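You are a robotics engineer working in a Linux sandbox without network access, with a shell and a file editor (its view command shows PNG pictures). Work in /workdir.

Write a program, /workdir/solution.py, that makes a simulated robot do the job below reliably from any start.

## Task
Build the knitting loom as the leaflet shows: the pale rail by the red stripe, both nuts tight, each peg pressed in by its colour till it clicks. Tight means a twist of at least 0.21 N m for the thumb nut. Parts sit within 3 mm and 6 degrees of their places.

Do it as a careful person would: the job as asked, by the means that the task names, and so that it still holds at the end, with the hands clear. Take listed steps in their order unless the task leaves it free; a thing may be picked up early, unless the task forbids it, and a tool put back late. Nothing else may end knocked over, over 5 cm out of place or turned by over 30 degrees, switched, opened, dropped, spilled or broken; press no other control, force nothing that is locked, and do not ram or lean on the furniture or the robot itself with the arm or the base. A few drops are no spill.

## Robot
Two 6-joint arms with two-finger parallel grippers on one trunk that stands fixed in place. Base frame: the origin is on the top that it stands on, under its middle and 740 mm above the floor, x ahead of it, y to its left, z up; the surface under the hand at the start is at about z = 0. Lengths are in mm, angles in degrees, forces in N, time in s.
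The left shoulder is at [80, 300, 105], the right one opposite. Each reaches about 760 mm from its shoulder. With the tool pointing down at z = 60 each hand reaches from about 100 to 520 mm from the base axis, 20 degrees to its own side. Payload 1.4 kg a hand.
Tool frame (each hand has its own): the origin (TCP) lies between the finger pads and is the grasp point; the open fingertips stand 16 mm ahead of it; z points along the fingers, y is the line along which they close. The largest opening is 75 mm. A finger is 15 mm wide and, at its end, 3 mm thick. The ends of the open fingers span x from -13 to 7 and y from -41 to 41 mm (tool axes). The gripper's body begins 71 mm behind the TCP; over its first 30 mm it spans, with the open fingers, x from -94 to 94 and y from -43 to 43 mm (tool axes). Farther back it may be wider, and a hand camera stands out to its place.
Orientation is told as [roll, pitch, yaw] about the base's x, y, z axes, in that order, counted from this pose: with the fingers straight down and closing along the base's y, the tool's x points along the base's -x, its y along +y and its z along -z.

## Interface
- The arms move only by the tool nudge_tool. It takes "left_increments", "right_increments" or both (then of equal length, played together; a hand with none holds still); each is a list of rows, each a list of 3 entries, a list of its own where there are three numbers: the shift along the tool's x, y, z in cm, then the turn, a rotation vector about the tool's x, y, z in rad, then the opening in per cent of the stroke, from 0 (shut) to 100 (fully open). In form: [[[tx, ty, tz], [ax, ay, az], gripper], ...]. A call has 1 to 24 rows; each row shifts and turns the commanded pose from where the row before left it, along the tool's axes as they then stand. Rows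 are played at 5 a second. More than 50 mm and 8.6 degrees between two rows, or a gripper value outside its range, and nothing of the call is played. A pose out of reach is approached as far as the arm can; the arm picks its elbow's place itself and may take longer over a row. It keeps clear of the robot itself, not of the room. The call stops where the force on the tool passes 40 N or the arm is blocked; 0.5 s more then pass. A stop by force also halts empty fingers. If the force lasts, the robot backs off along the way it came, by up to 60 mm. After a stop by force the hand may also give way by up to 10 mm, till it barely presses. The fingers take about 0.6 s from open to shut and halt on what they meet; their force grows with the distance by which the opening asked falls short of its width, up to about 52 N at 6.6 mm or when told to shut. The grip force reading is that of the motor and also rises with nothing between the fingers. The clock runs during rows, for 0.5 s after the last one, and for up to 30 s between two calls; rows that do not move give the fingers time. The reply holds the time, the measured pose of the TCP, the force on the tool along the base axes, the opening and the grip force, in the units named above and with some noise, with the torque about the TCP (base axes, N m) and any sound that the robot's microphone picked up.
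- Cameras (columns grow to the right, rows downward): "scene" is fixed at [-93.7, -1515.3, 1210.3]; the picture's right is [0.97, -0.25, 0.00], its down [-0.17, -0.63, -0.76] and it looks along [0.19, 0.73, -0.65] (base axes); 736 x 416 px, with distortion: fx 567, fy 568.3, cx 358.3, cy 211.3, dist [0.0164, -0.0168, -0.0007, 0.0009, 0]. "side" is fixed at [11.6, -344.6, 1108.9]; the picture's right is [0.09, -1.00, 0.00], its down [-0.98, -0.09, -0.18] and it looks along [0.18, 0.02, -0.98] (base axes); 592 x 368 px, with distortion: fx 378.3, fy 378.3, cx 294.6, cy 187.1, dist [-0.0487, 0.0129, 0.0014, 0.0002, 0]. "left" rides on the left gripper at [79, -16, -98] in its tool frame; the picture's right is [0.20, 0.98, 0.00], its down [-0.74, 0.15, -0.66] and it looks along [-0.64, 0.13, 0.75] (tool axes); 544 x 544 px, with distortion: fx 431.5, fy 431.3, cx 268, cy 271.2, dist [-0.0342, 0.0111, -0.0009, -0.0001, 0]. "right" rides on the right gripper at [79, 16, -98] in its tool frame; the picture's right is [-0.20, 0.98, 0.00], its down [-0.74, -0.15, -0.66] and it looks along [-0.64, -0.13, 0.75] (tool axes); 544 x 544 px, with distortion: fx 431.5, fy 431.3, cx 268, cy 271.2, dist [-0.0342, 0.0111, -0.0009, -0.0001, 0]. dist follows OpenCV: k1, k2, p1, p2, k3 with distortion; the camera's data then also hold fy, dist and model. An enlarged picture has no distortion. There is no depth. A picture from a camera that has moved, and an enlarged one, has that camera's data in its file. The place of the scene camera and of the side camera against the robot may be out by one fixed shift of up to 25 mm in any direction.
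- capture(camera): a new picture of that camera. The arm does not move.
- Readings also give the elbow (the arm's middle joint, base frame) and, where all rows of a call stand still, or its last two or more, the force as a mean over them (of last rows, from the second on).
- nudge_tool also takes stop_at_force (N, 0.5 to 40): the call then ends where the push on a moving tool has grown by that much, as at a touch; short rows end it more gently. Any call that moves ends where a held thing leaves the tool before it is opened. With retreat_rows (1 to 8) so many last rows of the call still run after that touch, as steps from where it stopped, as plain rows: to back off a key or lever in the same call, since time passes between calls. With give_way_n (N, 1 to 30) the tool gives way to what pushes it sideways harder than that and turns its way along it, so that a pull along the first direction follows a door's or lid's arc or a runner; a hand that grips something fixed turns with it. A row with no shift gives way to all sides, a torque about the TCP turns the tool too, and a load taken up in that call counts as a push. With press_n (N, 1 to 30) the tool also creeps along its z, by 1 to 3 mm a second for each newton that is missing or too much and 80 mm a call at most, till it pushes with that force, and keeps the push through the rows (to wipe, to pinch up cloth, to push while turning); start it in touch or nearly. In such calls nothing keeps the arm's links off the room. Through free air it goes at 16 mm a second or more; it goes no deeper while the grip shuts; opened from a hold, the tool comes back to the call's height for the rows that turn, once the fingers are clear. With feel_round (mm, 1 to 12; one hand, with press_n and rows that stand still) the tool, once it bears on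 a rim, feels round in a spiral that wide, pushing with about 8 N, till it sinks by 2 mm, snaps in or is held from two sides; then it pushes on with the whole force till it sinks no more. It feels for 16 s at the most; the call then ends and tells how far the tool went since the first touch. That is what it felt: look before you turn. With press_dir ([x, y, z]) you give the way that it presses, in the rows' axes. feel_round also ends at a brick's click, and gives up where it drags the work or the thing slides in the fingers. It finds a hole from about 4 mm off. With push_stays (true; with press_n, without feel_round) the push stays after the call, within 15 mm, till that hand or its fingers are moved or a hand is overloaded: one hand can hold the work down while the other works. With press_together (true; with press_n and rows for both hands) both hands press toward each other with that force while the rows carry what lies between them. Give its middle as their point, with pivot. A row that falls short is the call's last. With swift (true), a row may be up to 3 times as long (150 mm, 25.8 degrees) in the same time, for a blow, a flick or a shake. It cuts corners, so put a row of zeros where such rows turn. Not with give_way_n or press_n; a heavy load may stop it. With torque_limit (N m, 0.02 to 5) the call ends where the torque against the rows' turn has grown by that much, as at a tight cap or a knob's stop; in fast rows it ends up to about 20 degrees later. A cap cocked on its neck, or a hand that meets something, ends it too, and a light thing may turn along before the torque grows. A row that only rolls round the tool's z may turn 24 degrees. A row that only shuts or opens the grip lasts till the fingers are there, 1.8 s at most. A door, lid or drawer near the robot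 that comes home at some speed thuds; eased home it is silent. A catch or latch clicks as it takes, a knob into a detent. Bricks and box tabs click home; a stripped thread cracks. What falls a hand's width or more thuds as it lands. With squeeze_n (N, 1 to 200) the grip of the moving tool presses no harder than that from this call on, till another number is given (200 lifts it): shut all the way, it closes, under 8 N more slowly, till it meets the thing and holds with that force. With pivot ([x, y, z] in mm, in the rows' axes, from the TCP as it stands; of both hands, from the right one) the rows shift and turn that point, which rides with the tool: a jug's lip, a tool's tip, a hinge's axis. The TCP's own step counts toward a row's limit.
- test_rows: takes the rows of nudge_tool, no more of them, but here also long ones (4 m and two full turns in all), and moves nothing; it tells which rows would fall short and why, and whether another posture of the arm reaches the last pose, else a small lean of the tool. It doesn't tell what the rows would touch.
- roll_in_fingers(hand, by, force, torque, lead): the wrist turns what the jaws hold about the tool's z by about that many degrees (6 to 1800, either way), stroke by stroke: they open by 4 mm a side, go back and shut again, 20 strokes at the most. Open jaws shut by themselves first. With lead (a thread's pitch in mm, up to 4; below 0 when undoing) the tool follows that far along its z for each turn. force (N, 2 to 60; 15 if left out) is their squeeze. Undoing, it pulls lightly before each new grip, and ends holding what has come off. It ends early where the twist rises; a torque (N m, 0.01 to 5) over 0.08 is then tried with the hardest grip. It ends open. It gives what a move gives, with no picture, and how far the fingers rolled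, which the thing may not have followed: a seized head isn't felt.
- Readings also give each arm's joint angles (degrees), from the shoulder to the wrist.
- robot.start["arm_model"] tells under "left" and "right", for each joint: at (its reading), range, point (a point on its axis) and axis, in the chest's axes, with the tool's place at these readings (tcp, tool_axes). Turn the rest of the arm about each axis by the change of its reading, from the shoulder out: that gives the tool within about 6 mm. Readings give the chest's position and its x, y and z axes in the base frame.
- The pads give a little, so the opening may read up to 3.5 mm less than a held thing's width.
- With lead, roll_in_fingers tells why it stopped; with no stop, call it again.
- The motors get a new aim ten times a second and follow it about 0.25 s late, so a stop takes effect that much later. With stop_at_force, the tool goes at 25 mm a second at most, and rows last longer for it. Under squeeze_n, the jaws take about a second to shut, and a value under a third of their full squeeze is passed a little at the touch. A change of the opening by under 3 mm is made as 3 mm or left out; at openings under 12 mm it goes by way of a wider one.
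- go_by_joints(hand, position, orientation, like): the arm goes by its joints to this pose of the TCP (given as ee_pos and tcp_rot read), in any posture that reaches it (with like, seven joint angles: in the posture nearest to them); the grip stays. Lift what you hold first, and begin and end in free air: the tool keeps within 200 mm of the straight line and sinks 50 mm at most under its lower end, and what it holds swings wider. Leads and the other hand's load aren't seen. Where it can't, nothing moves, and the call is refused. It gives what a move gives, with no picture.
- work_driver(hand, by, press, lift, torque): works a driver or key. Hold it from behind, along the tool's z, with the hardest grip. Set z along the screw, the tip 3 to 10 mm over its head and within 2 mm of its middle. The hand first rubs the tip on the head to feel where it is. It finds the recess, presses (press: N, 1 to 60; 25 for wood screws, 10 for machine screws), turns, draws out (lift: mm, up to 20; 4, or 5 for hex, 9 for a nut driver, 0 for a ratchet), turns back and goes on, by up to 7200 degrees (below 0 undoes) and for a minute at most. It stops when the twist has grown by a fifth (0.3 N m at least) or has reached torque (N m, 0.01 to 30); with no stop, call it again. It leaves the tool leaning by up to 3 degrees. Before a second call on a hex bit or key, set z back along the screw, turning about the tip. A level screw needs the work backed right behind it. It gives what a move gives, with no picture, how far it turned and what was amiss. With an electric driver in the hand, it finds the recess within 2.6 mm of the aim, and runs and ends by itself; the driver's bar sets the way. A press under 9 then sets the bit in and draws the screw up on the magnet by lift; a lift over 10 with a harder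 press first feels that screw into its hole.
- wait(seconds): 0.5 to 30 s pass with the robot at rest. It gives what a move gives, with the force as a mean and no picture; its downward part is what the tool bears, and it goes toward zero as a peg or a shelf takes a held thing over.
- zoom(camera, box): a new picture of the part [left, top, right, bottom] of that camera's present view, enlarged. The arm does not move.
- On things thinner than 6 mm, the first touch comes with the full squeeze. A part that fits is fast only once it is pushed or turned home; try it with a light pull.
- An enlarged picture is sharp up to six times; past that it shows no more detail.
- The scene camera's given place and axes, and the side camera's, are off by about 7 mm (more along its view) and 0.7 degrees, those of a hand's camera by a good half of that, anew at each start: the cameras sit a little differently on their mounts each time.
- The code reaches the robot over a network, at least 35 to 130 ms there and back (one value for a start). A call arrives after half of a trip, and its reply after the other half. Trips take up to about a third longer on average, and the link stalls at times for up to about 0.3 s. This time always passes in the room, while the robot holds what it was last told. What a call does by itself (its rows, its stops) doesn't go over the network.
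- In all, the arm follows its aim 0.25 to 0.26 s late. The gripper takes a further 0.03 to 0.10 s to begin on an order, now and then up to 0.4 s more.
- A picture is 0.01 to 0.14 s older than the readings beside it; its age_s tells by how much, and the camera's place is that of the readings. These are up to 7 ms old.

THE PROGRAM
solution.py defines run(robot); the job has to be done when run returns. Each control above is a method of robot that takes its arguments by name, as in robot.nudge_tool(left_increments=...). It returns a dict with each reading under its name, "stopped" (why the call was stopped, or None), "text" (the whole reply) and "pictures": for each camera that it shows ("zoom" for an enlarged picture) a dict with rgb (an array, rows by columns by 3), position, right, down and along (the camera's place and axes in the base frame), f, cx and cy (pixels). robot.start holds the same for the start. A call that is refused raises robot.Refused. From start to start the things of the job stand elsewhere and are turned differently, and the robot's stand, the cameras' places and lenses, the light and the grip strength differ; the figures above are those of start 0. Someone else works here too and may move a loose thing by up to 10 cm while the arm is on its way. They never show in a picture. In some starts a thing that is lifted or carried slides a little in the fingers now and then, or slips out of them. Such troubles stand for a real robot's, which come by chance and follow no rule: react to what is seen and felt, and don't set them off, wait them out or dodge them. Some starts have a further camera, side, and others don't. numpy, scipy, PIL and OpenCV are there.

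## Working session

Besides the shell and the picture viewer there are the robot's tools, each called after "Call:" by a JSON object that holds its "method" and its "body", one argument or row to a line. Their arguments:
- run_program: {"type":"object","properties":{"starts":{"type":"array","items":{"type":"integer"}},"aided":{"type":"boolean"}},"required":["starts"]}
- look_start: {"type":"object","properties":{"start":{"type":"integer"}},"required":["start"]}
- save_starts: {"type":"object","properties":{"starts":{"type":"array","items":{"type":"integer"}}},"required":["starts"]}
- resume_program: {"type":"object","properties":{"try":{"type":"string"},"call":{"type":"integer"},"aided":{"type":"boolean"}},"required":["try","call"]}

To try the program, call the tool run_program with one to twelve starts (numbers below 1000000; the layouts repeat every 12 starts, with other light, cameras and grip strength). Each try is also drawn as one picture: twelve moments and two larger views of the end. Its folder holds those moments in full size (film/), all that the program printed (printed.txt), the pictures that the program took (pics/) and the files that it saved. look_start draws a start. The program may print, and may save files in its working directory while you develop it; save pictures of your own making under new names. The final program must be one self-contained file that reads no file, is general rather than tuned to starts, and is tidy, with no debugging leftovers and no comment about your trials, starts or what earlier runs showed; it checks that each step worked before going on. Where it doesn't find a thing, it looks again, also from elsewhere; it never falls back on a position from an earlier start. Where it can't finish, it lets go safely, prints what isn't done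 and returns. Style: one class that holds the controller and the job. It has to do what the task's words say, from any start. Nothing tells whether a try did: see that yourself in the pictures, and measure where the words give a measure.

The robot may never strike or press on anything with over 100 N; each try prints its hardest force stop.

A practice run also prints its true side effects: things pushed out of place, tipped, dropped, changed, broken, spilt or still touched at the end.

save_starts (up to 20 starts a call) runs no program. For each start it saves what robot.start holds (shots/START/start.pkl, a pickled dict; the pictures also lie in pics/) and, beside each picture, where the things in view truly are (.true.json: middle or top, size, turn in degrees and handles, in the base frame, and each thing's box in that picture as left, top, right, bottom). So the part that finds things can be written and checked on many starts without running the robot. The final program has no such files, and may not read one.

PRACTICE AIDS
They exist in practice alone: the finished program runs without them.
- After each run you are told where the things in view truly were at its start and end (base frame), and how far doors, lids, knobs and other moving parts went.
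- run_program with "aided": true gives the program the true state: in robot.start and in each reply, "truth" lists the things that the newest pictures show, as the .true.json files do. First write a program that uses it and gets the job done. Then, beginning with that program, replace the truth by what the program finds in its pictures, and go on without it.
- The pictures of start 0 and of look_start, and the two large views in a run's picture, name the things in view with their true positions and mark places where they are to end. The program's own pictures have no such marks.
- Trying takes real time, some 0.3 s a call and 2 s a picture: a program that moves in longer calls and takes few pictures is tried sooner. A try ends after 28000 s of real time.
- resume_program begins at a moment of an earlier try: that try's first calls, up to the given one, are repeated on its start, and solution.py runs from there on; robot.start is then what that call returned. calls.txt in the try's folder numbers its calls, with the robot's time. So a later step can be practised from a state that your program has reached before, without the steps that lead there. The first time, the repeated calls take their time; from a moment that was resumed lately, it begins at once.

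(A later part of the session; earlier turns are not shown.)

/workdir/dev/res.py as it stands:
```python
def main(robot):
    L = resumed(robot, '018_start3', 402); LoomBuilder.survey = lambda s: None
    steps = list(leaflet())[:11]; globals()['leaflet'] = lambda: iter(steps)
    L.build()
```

```bash
cd /workdir && ls && wc -l src/*.py && cat mk.sh res.sh && cat src/a_geo.py
```

```text
dev
mk.sh
mont.py
nt.sh
ov.sh
pics
res.sh
runs
shots
solution.py
src
start0
tb.sh
truth.py
v
  400 src/a_geo.py
  324 src/b_vis.py
  205 src/c_est.py
  172 src/d_mov.py
   85 src/e_plan.py
  321 src/f_job.py
 1507 total
#!/bin/bash
cd /workdir
python3 - "$@" <<'P'
import sys,glob
parts=[open(f).read().rstrip('\n') for f in sorted(glob.glob('src/*.py'))]
s=parts[0]
for p in parts[1:]: s+=('\n\n' if p.startswith(' ') else '\n\n\n')+p
s+='\n'
if len(sys.argv)>1: s+=open('dev/harness.py').read()+''.join(open(f'dev/{n}.py').read() for n in sys.argv[1:])
else: s=''.join(l for l in s.splitlines(True) if not l.rstrip().endswith('# DEV'))
compile(s,'solution.py','exec');open('solution.py','w').write(s)
P
#!/bin/bash
# res.sh RUN CALL [number of steps]
cat > /workdir/dev/res.py <<P
def main(robot):
    L = resumed(robot, '$1', $2); LoomBuilder.survey = lambda s: None
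    steps = list(leaflet())[:${3:-16}]; globals()['leaflet'] = lambda: iter(steps)
    L.build()
P
/workdir/mk.sh res
"""Builds the knitting loom with the right arm, guided by that hand's camera.

Lengths are in mm, joint angles in degrees and poses are 4 x 4 matrices. The world frame has the
table top at z = 0 and keeps the arm's foot where the arm model puts it.
"""
from functools import cache
from itertools import combinations, permutations, product
from types import SimpleNamespace as Record

import cv2
import numpy as np
from scipy.spatial import ConvexHull
from scipy.spatial.transform import Rotation

norm = np.linalg.norm
EX, EY, EZ = np.eye(3)
DOWN = np.diag([-1.0, 1.0, -1.0])


# ---------------------------------------------------------------- poses

def turn(vector):
    """The rotation matrix of a rotation vector in radians."""
    return cv2.Rodrigues(np.asarray(vector, float))[0]


def turn_about(axis, degrees):
    return turn(np.radians(degrees) * axis)


def turn_vector(matrix):
    return Rotation.from_matrix(matrix).as_rotvec()


def pose(rotation=np.eye(3), at=(0, 0, 0)):
    result = np.eye(4)
    result[:3, :3], result[:3, 3] = rotation, at
    return result


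def frame_of(axes, at):
    return pose(Rotation.from_matrix(np.array(axes).T).as_matrix(), at)


def inverse(frame):
    return pose(frame[:3, :3].T, -frame[:3, :3].T @ frame[:3, 3])


def place(frame, points):
    return np.asarray(points, float) @ frame[:3, :3].T + frame[:3, 3]


def shifted(frame, by):
    return pose(frame[:3, :3], frame[:3, 3] + by)


def twisted(frame, twist):
    """The frame shifted by twist[:3] and turned about its own origin by twist[3:]."""
    return pose(turn(twist[3:]) @ frame[:3, :3], frame[:3, 3] + twist[:3])


def twist_between(start, end):
    return np.r_[end[:3, 3] - start[:3, 3], turn_vector(end[:3, :3] @ start[:3, :3].T)]


def level(at, heading):
    """An upright frame with its x axis at this heading in degrees."""
    return pose(turn_about(EZ, heading), at)


def facing(heading, lean=0):
    """The hand's axes when its camera looks along this heading and its fingers lean that way."""
    return turn_about(EZ, heading) @ turn_about(EY, -lean) @ DOWN


def heading_of(vector):
    return np.degrees(np.arctan2(vector[1], vector[0]))


def wrapped(angle, period=360):
    return (angle + period / 2) % period - period / 2


def unit(vector):
    return vector / norm(vector, axis=-1, keepdims=True)


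def spread(across, up, tilt, spin):
    """How unsure a pose is: each column is a twist of one standard deviation."""
    return np.diag([across, across, up, *np.radians([tilt, tilt, spin])])


def both(rotation):
    """A rotation applied to the two halves of a twist."""
    return np.kron(np.eye(2), rotation)


def lever(offset):
    """Carries a twist over to a point at this offset."""
    result = np.eye(6)
    result[:3, 3:] = np.cross(offset, np.eye(3))
    return result


# ---------------------------------------------------------------- the arm

JOINTS, STROKE = [0, 1, 3, 4, 5, 6], 75
STICTION = np.array([0.3, -0.3, 0.3, -0.45, 0.5, 0.6])  # degrees, signed so that a wiggle barely moves the tool
DRAG = np.array([0.15, 0.2, 0.22, 0.55, 0.35, 0.8])  # degrees by which a moving joint trails its command
WIGGLE = (2.5, -2.2, 1.9, -1.6, 1.35, -1.1, 0.8, -0.5, 0)
MASSES = (1.2, 1.0, 0.45, 0.4, 0.6)  # kg, from the upper arm to the gripper
NEAR, FAR, TUCKED = (-15, 107, 85, 90, 0), (-5, 84, 83, 90, 0), (-28, 120, 85, 90)
# Postures that together show all of the table within reach, and each joint at work.
VIEWS = np.array([(-12, -5, 106, 78, 90, 38), (24, -28, 121, 63, 90, 0), (9, 1, 101, 84, 66, -17),
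                  (50, 1, 101, 84, 115, 16), (44, -5, 106, 78, 90, -72),
                  *[(bearing, *TUCKED, -108) for bearing in (45, 0, -50)], (-75, *NEAR),
                  *[(bearing, *FAR) for bearing in (-80, -55, -28, 0, 28, 53, 77)],
                  *[(bearing, *NEAR) for bearing in (77, 47, 15, -15, -45)],
                  *[(bearing, *TUCKED, 108) for bearing in (-45, 0, 50)]], float)


def arm_of(start):
    model = start["arm_model"]["right"]
    chest = pose(np.array(start["chest axes"]).T, start["chest position"])
    return Record(at=np.array(model["at"])[JOINTS], limits=np.array(model["range"])[JOINTS].T,
                  points=place(chest, model["point"])[JOINTS],
                  axes=unit(np.array(model["axis"])[JOINTS]) @ chest[:3, :3].T,
                  tool=chest @ frame_of(model["tool_axes"], model["tcp"]))


def tool_of(reply):
    return pose(Rotation.from_euler("xyz", reply["right_tcp_rot"], degrees=True).as_matrix() @ DOWN,
                reply["right_ee_pos"])


def posture(arm, joints):
    """The tool's pose, its twist for a degree of each joint, and the places and axes of the joints."""
    moved, points, axes = np.eye(4), np.zeros((6, 3)), np.zeros((6, 3))
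    for number, (point, axis, angle) in enumerate(zip(arm.points, arm.axes, joints - arm.at)):
        points[number], axes[number], rotation = place(moved, point), moved[:3, :3] @ axis, turn_about(axis, angle)
        moved = moved @ pose(rotation, point - rotation @ point)
    tool = moved @ arm.tool
    return Record(tool=tool, points=points, axes=axes,
                  rates=np.radians(np.c_[np.cross(axes, tool[:3, 3] - points), axes].T))


def weight_on_joints(state):
    """The torque of the arm's own weight about each joint, in N m."""
    middles = [*(state.points[1:4] + state.points[2:5]) / 2, state.points[5], place(state.tool, (-44, 0, -90))]
    return np.array([sum(np.cross(middles[link] - state.points[joint], -0.0098 * MASSES[link] * EZ)
                         for link in range(max(joint - 1, 0), 5)) @ state.axes[joint] for joint in range(6)])


def joints_at(arm, tool, near=None):
    """The joint angles for a tool pose, whatever their limits, or None where the arm is too short."""
    joints = np.array([heading_of(tool[:3, 3] - arm.points[0]), 20, 85, 65, 90, 0]) if near is None else near
    scale = np.repeat([1, 200], 3)
    for _ in range(25):
        state = posture(arm, joints)
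        miss, rates = scale * twist_between(state.tool, tool), scale[:, None] * state.rates
        if norm(miss) < 0.01:
            return joints
        step = np.linalg.solve(rates.T @ rates + 0.005 * np.eye(6), rates.T @ miss)
        joints = joints + step * min(1, 35 / abs(step).max())
    return None


# ---------------------------------------------------------------- the kit and the hand

PLATE_TOP, BLOCK_TOP, PIN_TOP, STUD_TOP = 8, 34, 64, 82
PIN_X, PIN_Y = 130, 28
PEG_LENGTH, PEG_SPIGOT, PEG_HEAD = 56, 12, 51
PEG_PLACES = (-80, -40, 0, 40, 80)
PEGS, RAILS, SLABS = ("orange", "teal"), ("pale", "dark"), ("pale", "dark", "bar", "holder")
HEIGHT = {"pale": 22, "dark": 22, "bar": 14, "nut": 15, "holder": 18}
HOLES = {"pale": [(x, 0) for x in (-PIN_X, *PEG_PLACES, PIN_X)],
         "dark": [(x, 0) for x in (-PIN_X, *PEG_PLACES, PIN_X)],
         "bar": [(-PIN_Y, 0), (0, 0), (PIN_Y, 0)],
         "nut": [(0, 0)],
         "holder": list(product((-84, -42, 0, 42, 84), (-22.5, 22.5)))}
COUNT = {"stand": 1, "holder": 1, "pale": 1, "dark": 1, "bar": 2, "nut": 2, "orange": 5, "teal": 5}


def solid(points, stuff, traced=True):
    """A convex piece of a thing; the outline of a traced one is looked for in pictures."""
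    points = np.array(list(points), float)
    middle = (points.min(0) + points.max(0)) / 2
    planes = np.unique(ConvexHull(points).equations.round(6), axis=0)
    return Record(points=points, planes=planes, stuff=stuff, traced=traced, middle=middle,
                  half=np.ptp(points, axis=0) / 2, radius=norm(points - middle, axis=1).max())


def box(xs, ys, zs, stuff, traced=True, rounding=0.0):
    corners = np.array(list(product(xs, ys, zs)), float)
    if rounding:
        corners -= rounding * np.sign(corners - corners.mean(0))
        ball = unit(np.array([d for d in product((-2.0, -1, 0, 1, 2), repeat=3) if any(d)]))
        corners = (corners[:, None] + rounding * ball).reshape(-1, 3)
        corners = corners[ConvexHull(corners).vertices]
    return solid(corners, stuff, traced)


def lathe(profile, stuff, x=0.0, y=0.0, sides=32, traced=True):
    """A turned piece round an upright axis, from pairs of height and radius."""
    angles = np.linspace(0, 2 * np.pi, sides, endpoint=False)
    return solid([(x + r * np.cos(a), y + r * np.sin(a), z) for z, r in profile for a in angles], stuff, traced)


def drilled(kind, length, width, stuff, bore):
    """A slab with holes. Of a grey or white one, only the top stands out against the table."""
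    xs, ys, top = (-length / 2, length / 2), (-width / 2, width / 2), HEIGHT[kind]
    pieces = [box(xs, ys, (0, top), stuff)] if kind in RAILS else [
        box(xs, ys, (0, top - 0.1), "flank", traced=False), box(xs, ys, (top - 0.1, top), stuff)]
    lining = "bore" if stuff == "steel" else "hole"
    return pieces + [lathe([(top, bore), (top + 0.02, bore)], lining, x, y) for x, y in HOLES[kind]]


def stand_shape():
    pieces = [box((-160, 160), (-60, 60), (0, PLATE_TOP), "black", rounding=2.6),
              box((-100, 100), (-56.1, -44), (PLATE_TOP, PLATE_TOP + 0.3), "red")]
    for x in (-PIN_X, PIN_X):
        pieces.append(box((x - 20, x + 20), (-48, 48), (PLATE_TOP, BLOCK_TOP), "pale", rounding=1.6))
        for y, top, tip in ((-PIN_Y, PIN_TOP, 2.8), (0, STUD_TOP, 3.5), (PIN_Y, PIN_TOP, 2.8)):
            pieces.append(lathe([(BLOCK_TOP, 3.9), (top - 2, 3.9), (top, tip)], "steel", x, y))
    return pieces


def peg_shape(colour):
    return [lathe([(0, 2.8), (2, 3.97), (PEG_SPIGOT, 3.97)], colour), lathe([(11.8, 6.17), (45.6, 6.17)], colour),
            lathe([(45.6, 6.17), (49, 7.94), (52.9, 7.94), (PEG_LENGTH, 4.8)], colour)]


def hand_shape(opening):
    """The fingers and their slides in the tool frame."""
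    tip = [(6.5, 16, 0, 1.9), (-5, 16, 0, 1.9), (7, -14, 0, 7.5), (-30, -14, 0, 7.5)]
    root = tip[2:] + [(7, -54, 2, 24), (7, -66, 2, 24), (-90, -52, 4, 24), (-90, -66, 4, 24)]
    pieces = [solid([(x, side * (opening / 2 + y), z) for x, z, *ys in outline for y in ys], "finger", outline is tip)
              for side in (-1, 1) for outline in (tip, root)]
    half = max(43, opening / 2 + 23)
    return pieces + [box((-94, 8), (-half, half), (-88, -61), "finger", traced=False)]


SHAPES = {"stand": stand_shape(),
          "holder": drilled("holder", 210, 90, "white", 4.5),
          "pale": drilled("pale", 300, 26, "pale", 4.22),
          "dark": drilled("dark", 300, 26, "dark", 4.22),
          "bar": drilled("bar", 88, 26, "steel", 4.55),
          "nut": [lathe([(4.5, 14.57), (15, 14.57)], "brass"), lathe([(0, 8), (4.5, 8)], "collar", traced=False),
                  lathe([(15, 4.35), (15.02, 4.35)], "bore")],
          "orange": peg_shape("orange"),
          "teal": peg_shape("teal")}


def thing(kind, frame, shape=None):
    return Record(kind=kind, pose=frame, shape=SHAPES[kind] if shape is None else shape,
                  seen=None, missed=0, fast=False)


def lying_peg(middle, heading, floor=0.0):
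    """The pose of a peg that rests on its head and shoulder, with the head toward this heading."""
    rotation = turn_about(EZ, heading) @ turn_about(EY, 87)
    return pose(rotation, np.r_[middle[:2], floor + 6.85] - rotation[:, 2] * PEG_LENGTH / 2)


def middle_of(item):
    return place(item.pose, EZ * (PEG_LENGTH if item.kind in PEGS else HEIGHT.get(item.kind, 0)) / 2)


def distance(one, other):
    return norm(middle_of(one) - middle_of(other))


def resting(kind, frame):
    """The nearest pose in which the thing lies on the table."""
    if kind in PEGS:
        return lying_peg(middle_of(thing(kind, frame)), heading_of(frame[:3, 2]))
    return level((*frame[:2, 3], 0), heading_of(frame[:3, 0]))


def first_hits(eye, rays, things):
    """For each ray: the depth and the stuff of the first piece that it meets, and that thing's number."""
    depth, owner = np.full(len(rays), np.inf), np.full(len(rays), -1)
    stuff = np.full(len(rays), "table", object)
    for number, item in enumerate(things):
        start, ways = place(inverse(item.pose), eye), rays @ item.pose[:3, :3]
        directions = unit(ways)
        for piece in item.shape:
            offset = piece.middle - start
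            near = np.flatnonzero(offset @ offset - (directions @ offset) ** 2 < piece.radius ** 2)
            if not len(near):
                continue
            rate = ways[near] @ piece.planes[:, :3].T + 1e-12
            reach = -(piece.planes[:, :3] @ start + piece.planes[:, 3]) / rate
            enter = np.where(rate < 0, reach, 0).max(1)
            hit = (enter < np.where(rate > 0, reach, np.inf).min(1)) & (enter < depth[near])
            depth[near[hit]], stuff[near[hit]], owner[near[hit]] = enter[hit], piece.stuff, number
    return depth, stuff, owner


def fixtures_of(start):
    """The robot's own parts that stand on the table: its mast, both feet and the resting left hand."""
    feet = [start["arm_model"][side]["point"][0][:2] for side in ("left", "right")]
    x, y, z = start["left_ee_pos"]
    pieces = [lathe([(0, 48), (30, 48)], "robot"), lathe([(0, 36), (400, 36)], "robot"),
              lathe([(z - 20, 45), (z + 60, 115), (z + 280, 115)], "robot", x, y)]
    for x, y in feet:
        pieces += [lathe([(0, 55), (145, 55)], "robot", x, y), box((x - 37, x + 37), (y - 100, y + 100), (0, 8), "robot")]
    return thing("robot", np.eye(4), pieces)


def skin_of(shape, spacing):
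    """Points along all edges of a shape's pieces, at about this spacing."""
    points = []
    for piece in shape:
        for a, b in {tuple(sorted(pair)) for face in ConvexHull(piece.points).simplices for pair in combinations(face, 2)}:
            points.append(np.linspace(piece.points[a], piece.points[b], 2 + int(norm(piece.points[a] - piece.points[b]) / spacing)))
    points = np.vstack(points)
    return points[np.unique(np.rint(points / (0.6 * spacing)), axis=0, return_index=True)[1]]


@cache
def hand_skin(opening):
    """Points on the fingers, the gripper's body and its camera, in the tool frame."""
    fingers = hand_shape(opening)
    body = [box((70, 105), (-8, 42), (-135, -88), "robot"), box((0, 70), (-20, 30), (-135, -100), "robot"),
            lathe([(-200, 35), (-88, 35)], "robot", -44, sides=12)]
    return np.vstack([skin_of(fingers[0:4:2], 3), skin_of([fingers[1], *fingers[3:], *body], 10)])


@cache
def thing_skin(kind):
    return skin_of(SHAPES[kind], 6)


def clearance(points, things, enough=30.0):
    """The least gap between these points and the things, counted up to enough."""
    for item in things:
        local = place(inverse(item.pose), points)
        for piece in item.shape:
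            if piece.stuff not in ("hole", "bore"):
                near = local[(abs(local - piece.middle) < piece.half + max(enough, 0)).all(1)]
                if len(near):
                    enough = min(enough, (near @ piece.planes[:, :3].T + piece.planes[:, 3]).max(1).min())
    return enough



GRIP_DEPTH = 9.5  # how far ahead of the TCP the fingertips hold a part
PRESS_LEAN = 8  # degrees; leaning so, the soft wrist doesn't dodge sideways under a push
PRESS_LIMIT = 31  # N
NUT_GRIP, PITCH = 12, 1.25
TIGHT = 0.32  # N m, half as much again as the job asks for


def lies(item):
    return item.kind in PEGS and item.pose[2, 2] < 0.9


def grips_for(item):
    """The ways to take a part; from a direct one it can be built in without being put down first."""
    if lies(item):
        holds = [(EZ * along, heading, width) for along, width in ((PEG_HEAD, 16), (34, 12.5), (20, 12.5))
                 for heading in (0, 180)] + [(EZ * PEG_LENGTH / 2, heading, PEG_LENGTH) for heading in (90, 270)]
    elif item.kind in PEGS:
        holds = [(EZ * PEG_HEAD, heading, 16) for heading in range(0, 360, 20)]
    elif item.kind == "nut":
        holds = [(EZ * NUT_GRIP, heading, 29.5) for heading in range(0, 360, 20)]
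    else:
        holds = [((along, 0, 9.5), heading, 26) for along in (0, -15, 15) for heading in (0, 180)]
    usual = PRESS_LEAN * (item.kind in PEGS and not lies(item))
    return [Record(spot=spot, heading=heading, width=width, lean=usual + lean, opening=width + 14,
                   direct=lean == 0 and (number == 0 or not lies(item)),
                   cost=abs(lean) / 30 + abs(spot[0]) / 15 + (width == PEG_LENGTH))
            for number, (spot, heading, width) in enumerate(holds) for lean in (0, 15, -15, 28, -28, 42)]


def hand_on(item, grip, back=0):
    """The hand's pose for a grip, drawn back along its fingers."""
    heading = heading_of(item.pose[:3, 2]) if lies(item) else heading_of(item.pose[:3, 0]) * (item.kind in SLABS)
    axes = facing(heading + grip.heading, grip.lean)
    return pose(axes, place(item.pose, grip.spot) + EZ * abs(grip.lean) / 25 - axes[:, 2] * (GRIP_DEPTH + back))


def leaflet():
    """The steps in their order: which part goes where on what, and how far above that it first meets it."""
    def step(name, kind, on, seat, height, entry, headings=range(0, 360, 20)):
        return Record(name=name, kind=kind, on=on, seat=seat, height=height, entry=entry, headings=headings)

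    rail_top = BLOCK_TOP + HEIGHT["pale"]
    bar_top, ends = rail_top + HEIGHT["bar"], (("left", -PIN_X), ("right", PIN_X))
    for rail, y in zip(RAILS, (-PIN_Y, PIN_Y)):
        yield step(f"{rail} rail", rail, "stand", (0, y), BLOCK_TOP, PIN_TOP - BLOCK_TOP, (0, 180))
    for end, x in ends:
        yield step(f"{end} clamp bar", "bar", "stand", (x, 0), rail_top, STUD_TOP - rail_top, (90, 270))
    for end, x in ends:
        yield step(f"{end} thumb nut", "nut", "stand", (x, 0), bar_top, STUD_TOP - bar_top)
    for rail, colours in (("dark", ("teal", "orange")), ("pale", ("orange", "teal"))):
        for number, x in enumerate(PEG_PLACES):
            yield step(f"peg {number + 1} of the {rail} rail", colours[number % 2], rail, (x, 0),
                       HEIGHT[rail] - PEG_SPIGOT, PEG_SPIGOT)
```

```bash
cd /workdir && cat src/f_job.py
```

```text
    # ------------------------------------------------------------ handling parts

    def confirm(self, item, close):
        """Makes sure that a part still lies where it did; if it doesn't, finds it and calls for a new plan."""
        before = place(item.pose, np.outer((0, 50), EZ if item.kind not in SLABS else EX))
        self.look()
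        seen = item.seen
        if close or not seen:
            self.look(close=middle_of(item))
        if not (item.seen or seen):
            item.missed += 1
            if item.parent is not self.table and item.parent.seen:
                self.tie(item, self.table, item.pose, ON_TABLE)
            self.line(shifted(self.hand.pose, 20 * EZ))
            self.find(item)
            raise RuntimeError(f"a {item.kind} part was not where it had been")
        if abs(place(item.pose, np.outer((0, 50), EZ if item.kind not in SLABS else EX)) - before).max() > 7:
            raise RuntimeError(f"a {item.kind} part has moved")

    def find(self, item):
        if not self.search(item.kind, lambda: item.seen, middle_of(item)):
            self.forget(item)

    def check_hold(self, close=None):
        """Looks how the held part sits in the fingers."""
        for doubt in (spread(0.2, 0.2, 0.4, 0.2), spread(3, 3, 5, 2), spread(7, 5, 14, 4)):
            self.loosen(self.held, doubt)
            self.look(close=close)
            if self.held.seen:
                return
        raise RuntimeError("the held part doesn't show in the fingers")

    def grasp(self, item, grip):
        note('pick', item.kind, middle_of(item), grip)  # DEV
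        self.opening = STROKE
        self.travel(hand_on(item, grip, HOVER))
        self.confirm(item, close=True)
        self.opening = grip.opening
        above = 28 if item.kind in RAILS else 22
        self.line(hand_on(item, grip, above))
        self.settle(hand_on(item, grip, above), tolerance=1.2)
        self.confirm(item, close=False)
        self.creep(hand_on(item, grip, above - 6))
        self.line(hand_on(item, grip), 30)
        note('at grip', twist_between(hand_on(item, grip), self.hand.pose) * DEG, self.reply['right_force'])  # DEV
        self.set_fingers(0)
        if abs(self.width - grip.width + 0.8) > 3:
            raise RuntimeError(f"the fingers missed a {item.kind} part")
        self.held = item
        self.tie(item, self.hand, item.pose, spread(1.5, 0.7, 2, 3))

    def pick(self, item, grip):
        self.grasp(item, grip)
        self.line(self.hand_at(self.aim) @ pose(at=-30 * EZ))
        self.check_hold()
        note('held', self.width, place(item.local, grip.spot), item.local[:3, 2])  # DEV

    def let_go(self, parent, frame, doubt, seat=None):
        """Opens the fingers; the part that they held now rests on parent."""
        item = self.held
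        self.set_fingers(min(self.width + 12, STROKE))
        self.held = None
        self.tie(item, parent, frame, doubt, seat)

    def withdraw(self):
        self.line(self.hand_at(self.aim) @ pose(at=-32 * EZ))
        self.look()

    def put_down(self):
        hand, item = self.best_resting_place(), self.held
        note('put down', hand[:3, 3])  # DEV
        self.travel(hand @ pose(at=-25 * EZ))
        self.line(hand @ pose(at=-8 * EZ))
        self.creep(hand @ pose(at=-4 * EZ))
        self.creep(hand)
        self.let_go(self.table, resting(item.kind, item.pose), spread(3, 0.1, 0.05, 6))
        self.withdraw()

    def stand_peg_up(self):
        """Swivels the held peg between the fingertips from lying to hanging, against the edge of a rail."""
        lane, peg = self.best_lane(), self.held
        self.travel(self.swivel_way(lane)[0])
        self.check_hold()
        way, head = self.swivel_way(lane), place(peg.local, EZ * PEG_HEAD)
        note('swivel', lane[:3, 3], head, peg.local[:3, 2])  # DEV
        self.line(way[1])
        self.set_fingers(0, 8)
        for hand in way[2:]:
            self.line(hand, 40)
            note(' sw', twist_between(hand, self.hand.pose) * DEG, self.width, self.reply['right_force'])  # DEV
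        self.set_fingers(0)
        self.tie(peg, self.hand, pose(at=place(self.hand.pose, head) - EZ * PEG_HEAD),
                 lever(-EZ * PEG_HEAD) @ spread(1.5, 1, 5, 0))
        self.check_hold()
        note('swivelled', self.width, place(peg.local, EZ * PEG_HEAD), peg.local[:3, 2])  # DEV

    def hand_over(self, goal, height):
        """The hand's pose that holds its part this far above the goal."""
        return shifted(goal.parent.pose @ goal.local, EZ * height) @ inverse(self.held.local)

    def height_over(self, goal):
        return (self.held.pose - goal.parent.pose @ goal.local)[2, 3]

    def thread_on(self, step, goal):
        """Lowers the held part from close above its pins or its hole, and tells whether they took."""
        self.check_hold(close=self.held.pose[:3, 3])
        self.settle(self.hand_over(goal, step.entry + 7), self.held.local[:3, 3], 0.9)
        for above in (4, 1.2):
            self.creep(self.hand_over(goal, step.entry + above))
        free = self.push
        for depth in (2.2, 4.5):
            if self.push < free + 5:
                self.line(self.hand_over(goal, step.entry - depth), 15)
                note('in', step.kind, self.off(goal), self.push - free)  # DEV
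        return self.height_over(goal) < step.entry - 2

    def press_home(self, goal):
        """Pushes the held peg down with its head kept over the hole, and tells whether it snapped in."""
        self.heard, aside = "", np.zeros(3)
        for height in np.arange(self.height_over(goal) - 2, -16, -1.5):
            astray = place(self.held.pose - goal.parent.pose @ goal.local, EZ * PEG_HEAD) * (1, 1, 0)
            aside -= np.clip(0.7 * astray, -2, 2)
            self.line(shifted(self.hand_over(goal, height), aside), 20)
            note('  press', height, self.off(goal), aside @ self.hand.pose[:3, :3], self.push)  # DEV
            if "snap" in self.heard or self.push > PRESS_LIMIT:
                break
        self.relax()
        return self.heard.rfind("snap") > self.heard.rfind("pop")

    def seat(self, step, parent):
        """Sets the held part on its pins, on its stud or into its hole."""
        item, goal = self.held, self.best_seating(step, parent)
        self.travel(self.hand_over(goal, step.entry + 22))
        self.confirm(self.all_of("stand")[0], close=False)
        if not item.seen:
            self.check_hold()
        for _ in range(6):
            self.line(self.hand_over(goal, step.entry + 8), 40)
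            self.settle(self.hand_over(goal, step.entry + 8), item.local[:3, 3], 2)
            self.check_hold()
            if self.thread_on(step, goal) or step.kind == "nut":
                break
        else:
            raise RuntimeError(f"the {step.name} doesn't go into its place")
        if step.kind == "nut":
            self.turn_nut(item, self.roll_at(item), SWEEP, 1)
            self.leave(step, goal)
        else:
            self.push_down(step, goal)

    def leave(self, step, goal):
        frame = shifted(goal.parent.pose @ goal.local, EZ * max(self.height_over(goal), 0))
        self.let_go(goal.parent, frame, spread(0.4, 1.2, 0.5 + (step.kind in PEGS), 0.3), step.seat)

    def push_down(self, step, goal):
        """Pushes the held part all the way into its place, lets go and looks whether it sits there."""
        item, snapped = self.held, True
        if step.kind in PEGS:
            snapped = self.press_home(goal)
        else:
            self.line(self.hand_over(goal, -1.5), 25)
            note('down', self.off(goal), self.push)  # DEV
            self.relax()
        self.leave(step, goal)
        self.withdraw()
        item.fast = snapped and self.sits(item, step)
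        note('left', step.kind, item.fast, item.seen, twist_between(goal.local, item.local) * DEG)  # DEV

    def sits(self, item, step):
        """Whether the last view showed the part upright in its place."""
        return bool(item.seen) and norm(item.local[:3, 3] - (*step.seat, step.height)) < 2 and item.local[2, 2] > 0.997

    def push_again(self, item, step):
        """Takes a new grip on a part that is in its place but not home."""
        parent = item.parent
        goal = Record(parent=parent, local=level((*step.seat, step.height), heading_of(item.local[:3, 0])))
        self.grasp(item, self.best_grip([item], item)[2])
        self.check_hold()
        self.push_down(step, goal)

    # ------------------------------------------------------------ nuts

    def roll_at(self, nut):
        """How far the hand is turned clockwise from facing away from the arm's foot."""
        return wrapped(heading_of(nut.pose[:3, 3] - self.arm.points[0]) - heading_of(-self.hand_at(self.aim)[:3, 0]))

    def hand_round(self, nut, roll, sunk=0.0):
        bearing = heading_of(nut.pose[:3, 3] - self.arm.points[0])
        return pose(facing(bearing - roll), nut.pose[:3, 3] + EZ * (NUT_GRIP + GRIP_DEPTH - sunk))

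    def turn_nut(self, nut, start, end, push=0):
        """Turns the hand about the stud and gives the twist that the wrist then reports."""
        path = [self.aim]
        for roll in np.linspace(start, end, 2 + int(abs(end - start) / 20))[1:]:
            path.append(self.reach(self.hand_round(nut, roll, push + PITCH * (roll + SWEEP) / 360), path[-1]))
        self.lead = np.zeros(6)
        self.play(path[1:] + path[-1:], swift=True)
        return self.reply["right_torque"][2]

    def tighten(self, nut, step):
        """Runs the nut down in quick strokes, then turns it on by feel until it is tight."""
        idle = []
        for _ in range(24):
            self.turn_nut(nut, self.roll_at(nut), -SWEEP)
            self.look(close=middle_of(nut))
            gap = nut.local[2, 3] - step.height
            note('nut', nut.seen, nut.local[:3, 3], twist_between(self.hand_round(nut, -SWEEP), self.hand.pose) * DEG)  # DEV
            if not nut.seen:
                raise RuntimeError(f"the {step.name} doesn't show on its stud")
            if norm(self.hand.pose[:3, 3] - self.hand_round(nut, -SWEEP)[:3, 3]) > 2 or gap < PITCH:
                self.settle(self.hand_round(nut, -SWEEP), tolerance=1.2)
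            self.set_fingers(0, 20 if gap > PITCH else 200)
            if gap > PITCH:
                idle.append(self.turn_nut(nut, -SWEEP, SWEEP))
            else:
                nut.fast = self.feel_tight(nut, min(np.median(idle or [0.1]), 0.2))
            self.set_fingers(42)
            self.tie(nut, nut.parent, shifted(nut.pose, -EZ * np.clip(gap, 0, PITCH * SWEEP / 180)), spread(0.2, 0.5, 0.3, 0), nut.seat)
            if nut.fast:
                break
        self.withdraw()

    def feel_tight(self, nut, idle):
        """One slow stroke, in steps that shrink as the twist grows. Tells whether the nut got tight."""
        roll, twists = -SWEEP, [0, 0]
        while roll < SWEEP and min(twists[-2:]) < TIGHT and sum(twist > 0.85 * TIGHT for twist in twists) < 8:
            stride = np.clip(50 * (TIGHT - twists[-1]), 1.5, 15)
            twists.append(self.turn_nut(nut, roll, min(roll + stride, SWEEP)) - idle)
            roll += stride
        note('twists', idle, np.array(twists))  # DEV
        self.turn_nut(nut, self.roll_at(nut), self.roll_at(nut) - 2.5)
        return np.mean(twists[-3:]) > 0.85 * TIGHT

    # ------------------------------------------------------------ the job

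    def parent_of(self, step):
        if not self.all_of(step.on) and not self.search(step.on, lambda: self.all_of(step.on), self.hand.pose[:3, 3]):
            raise RuntimeError(f"the {step.on} is nowhere to be seen")
        return self.all_of(step.on)[0]

    def part_in(self, step):
        """The part that sits in this step's place, if any."""
        return next((item for item in self.all_of(step.kind)
                     if item.seat == step.seat and item.parent.kind == step.on), None)

    def loose(self, kind):
        return [item for item in self.all_of(kind) if item.parent.kind in ("table", "holder")]

    def advance(self, step):
        """Does the next thing that this step needs."""
        parent, item = self.parent_of(step), self.part_in(step)
        if item and step.kind == "nut":
            self.tighten(item, step)
        elif item:
            self.push_again(item, step)
        elif self.held and lies(self.held):
            self.stand_peg_up()
        elif self.held:
            self.seat(step, parent)
        elif self.loose(step.kind):
            _, item, grip = self.best_grip(self.loose(step.kind))
            if item is None:
                raise RuntimeError(f"the {step.name} is out of reach")
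            self.pick(item, grip)
            if not grip.direct:
                self.put_down()
        else:
            self.search(step.kind, lambda: self.loose(step.kind), parent.pose[:3, 3])

    def recover(self):
        """Gets the hand clear after something went wrong, and looks for what it may have lost."""
        self.play([self.aim] * 3)
        lost = self.held if self.width < 8 else None
        if lost:
            self.held = None
            self.tie(lost, self.table, resting(lost.kind, lost.pose), ON_TABLE)
            lost.missed = 1
        if not self.held:
            self.set_fingers(max(self.opening, min(self.width + 12, STROKE)))
        self.play(self.between(self.aim, self.raised(self.aim, min(self.hand.pose[2, 3] + 35, 150)), 0.3))
        if lost:
            self.opening = STROKE
            self.find(lost)

    def done(self, step):
        return bool(self.part_in(step) and self.part_in(step).fast)

    def persist(self, action, achieved, tries=24):
        """Repeats an action until its aim is achieved, and recovers from whatever goes wrong on the way."""
        troubled = False
        for _ in range(tries):
            if achieved() and not troubled:
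                break
            note('=='); self.snap()  # DEV
            try:
                (self.recover if troubled else action)()
                troubled = False
            except (RuntimeError, self.robot.Refused) as trouble:
                note('TROUBLE', trouble)  # DEV
                troubled, self.trouble = True, trouble
        return achieved()

    def retire(self):
        """Lays down what the hand still holds and takes it clear of the work."""
        if self.held:
            self.put_down()
        self.travel(self.home)

    def build(self):
        self.persist(self.survey, lambda: self.things, 4)
        for step in leaflet():
            note('STEP', step.name)  # DEV
            if not self.persist(lambda: self.advance(step), lambda: self.done(step)):
                break
        self.persist(self.retire, lambda: not self.held and norm((self.hand.pose - self.home)[:3, 3]) < 20, 6)
        undone = [step.name for step in leaflet() if not self.done(step)]
        print(f"Not done: {', '.join(undone)}. The last trouble: {self.trouble}." if undone else "The loom is built.")


def run(robot):
    LoomBuilder(robot).build()
```

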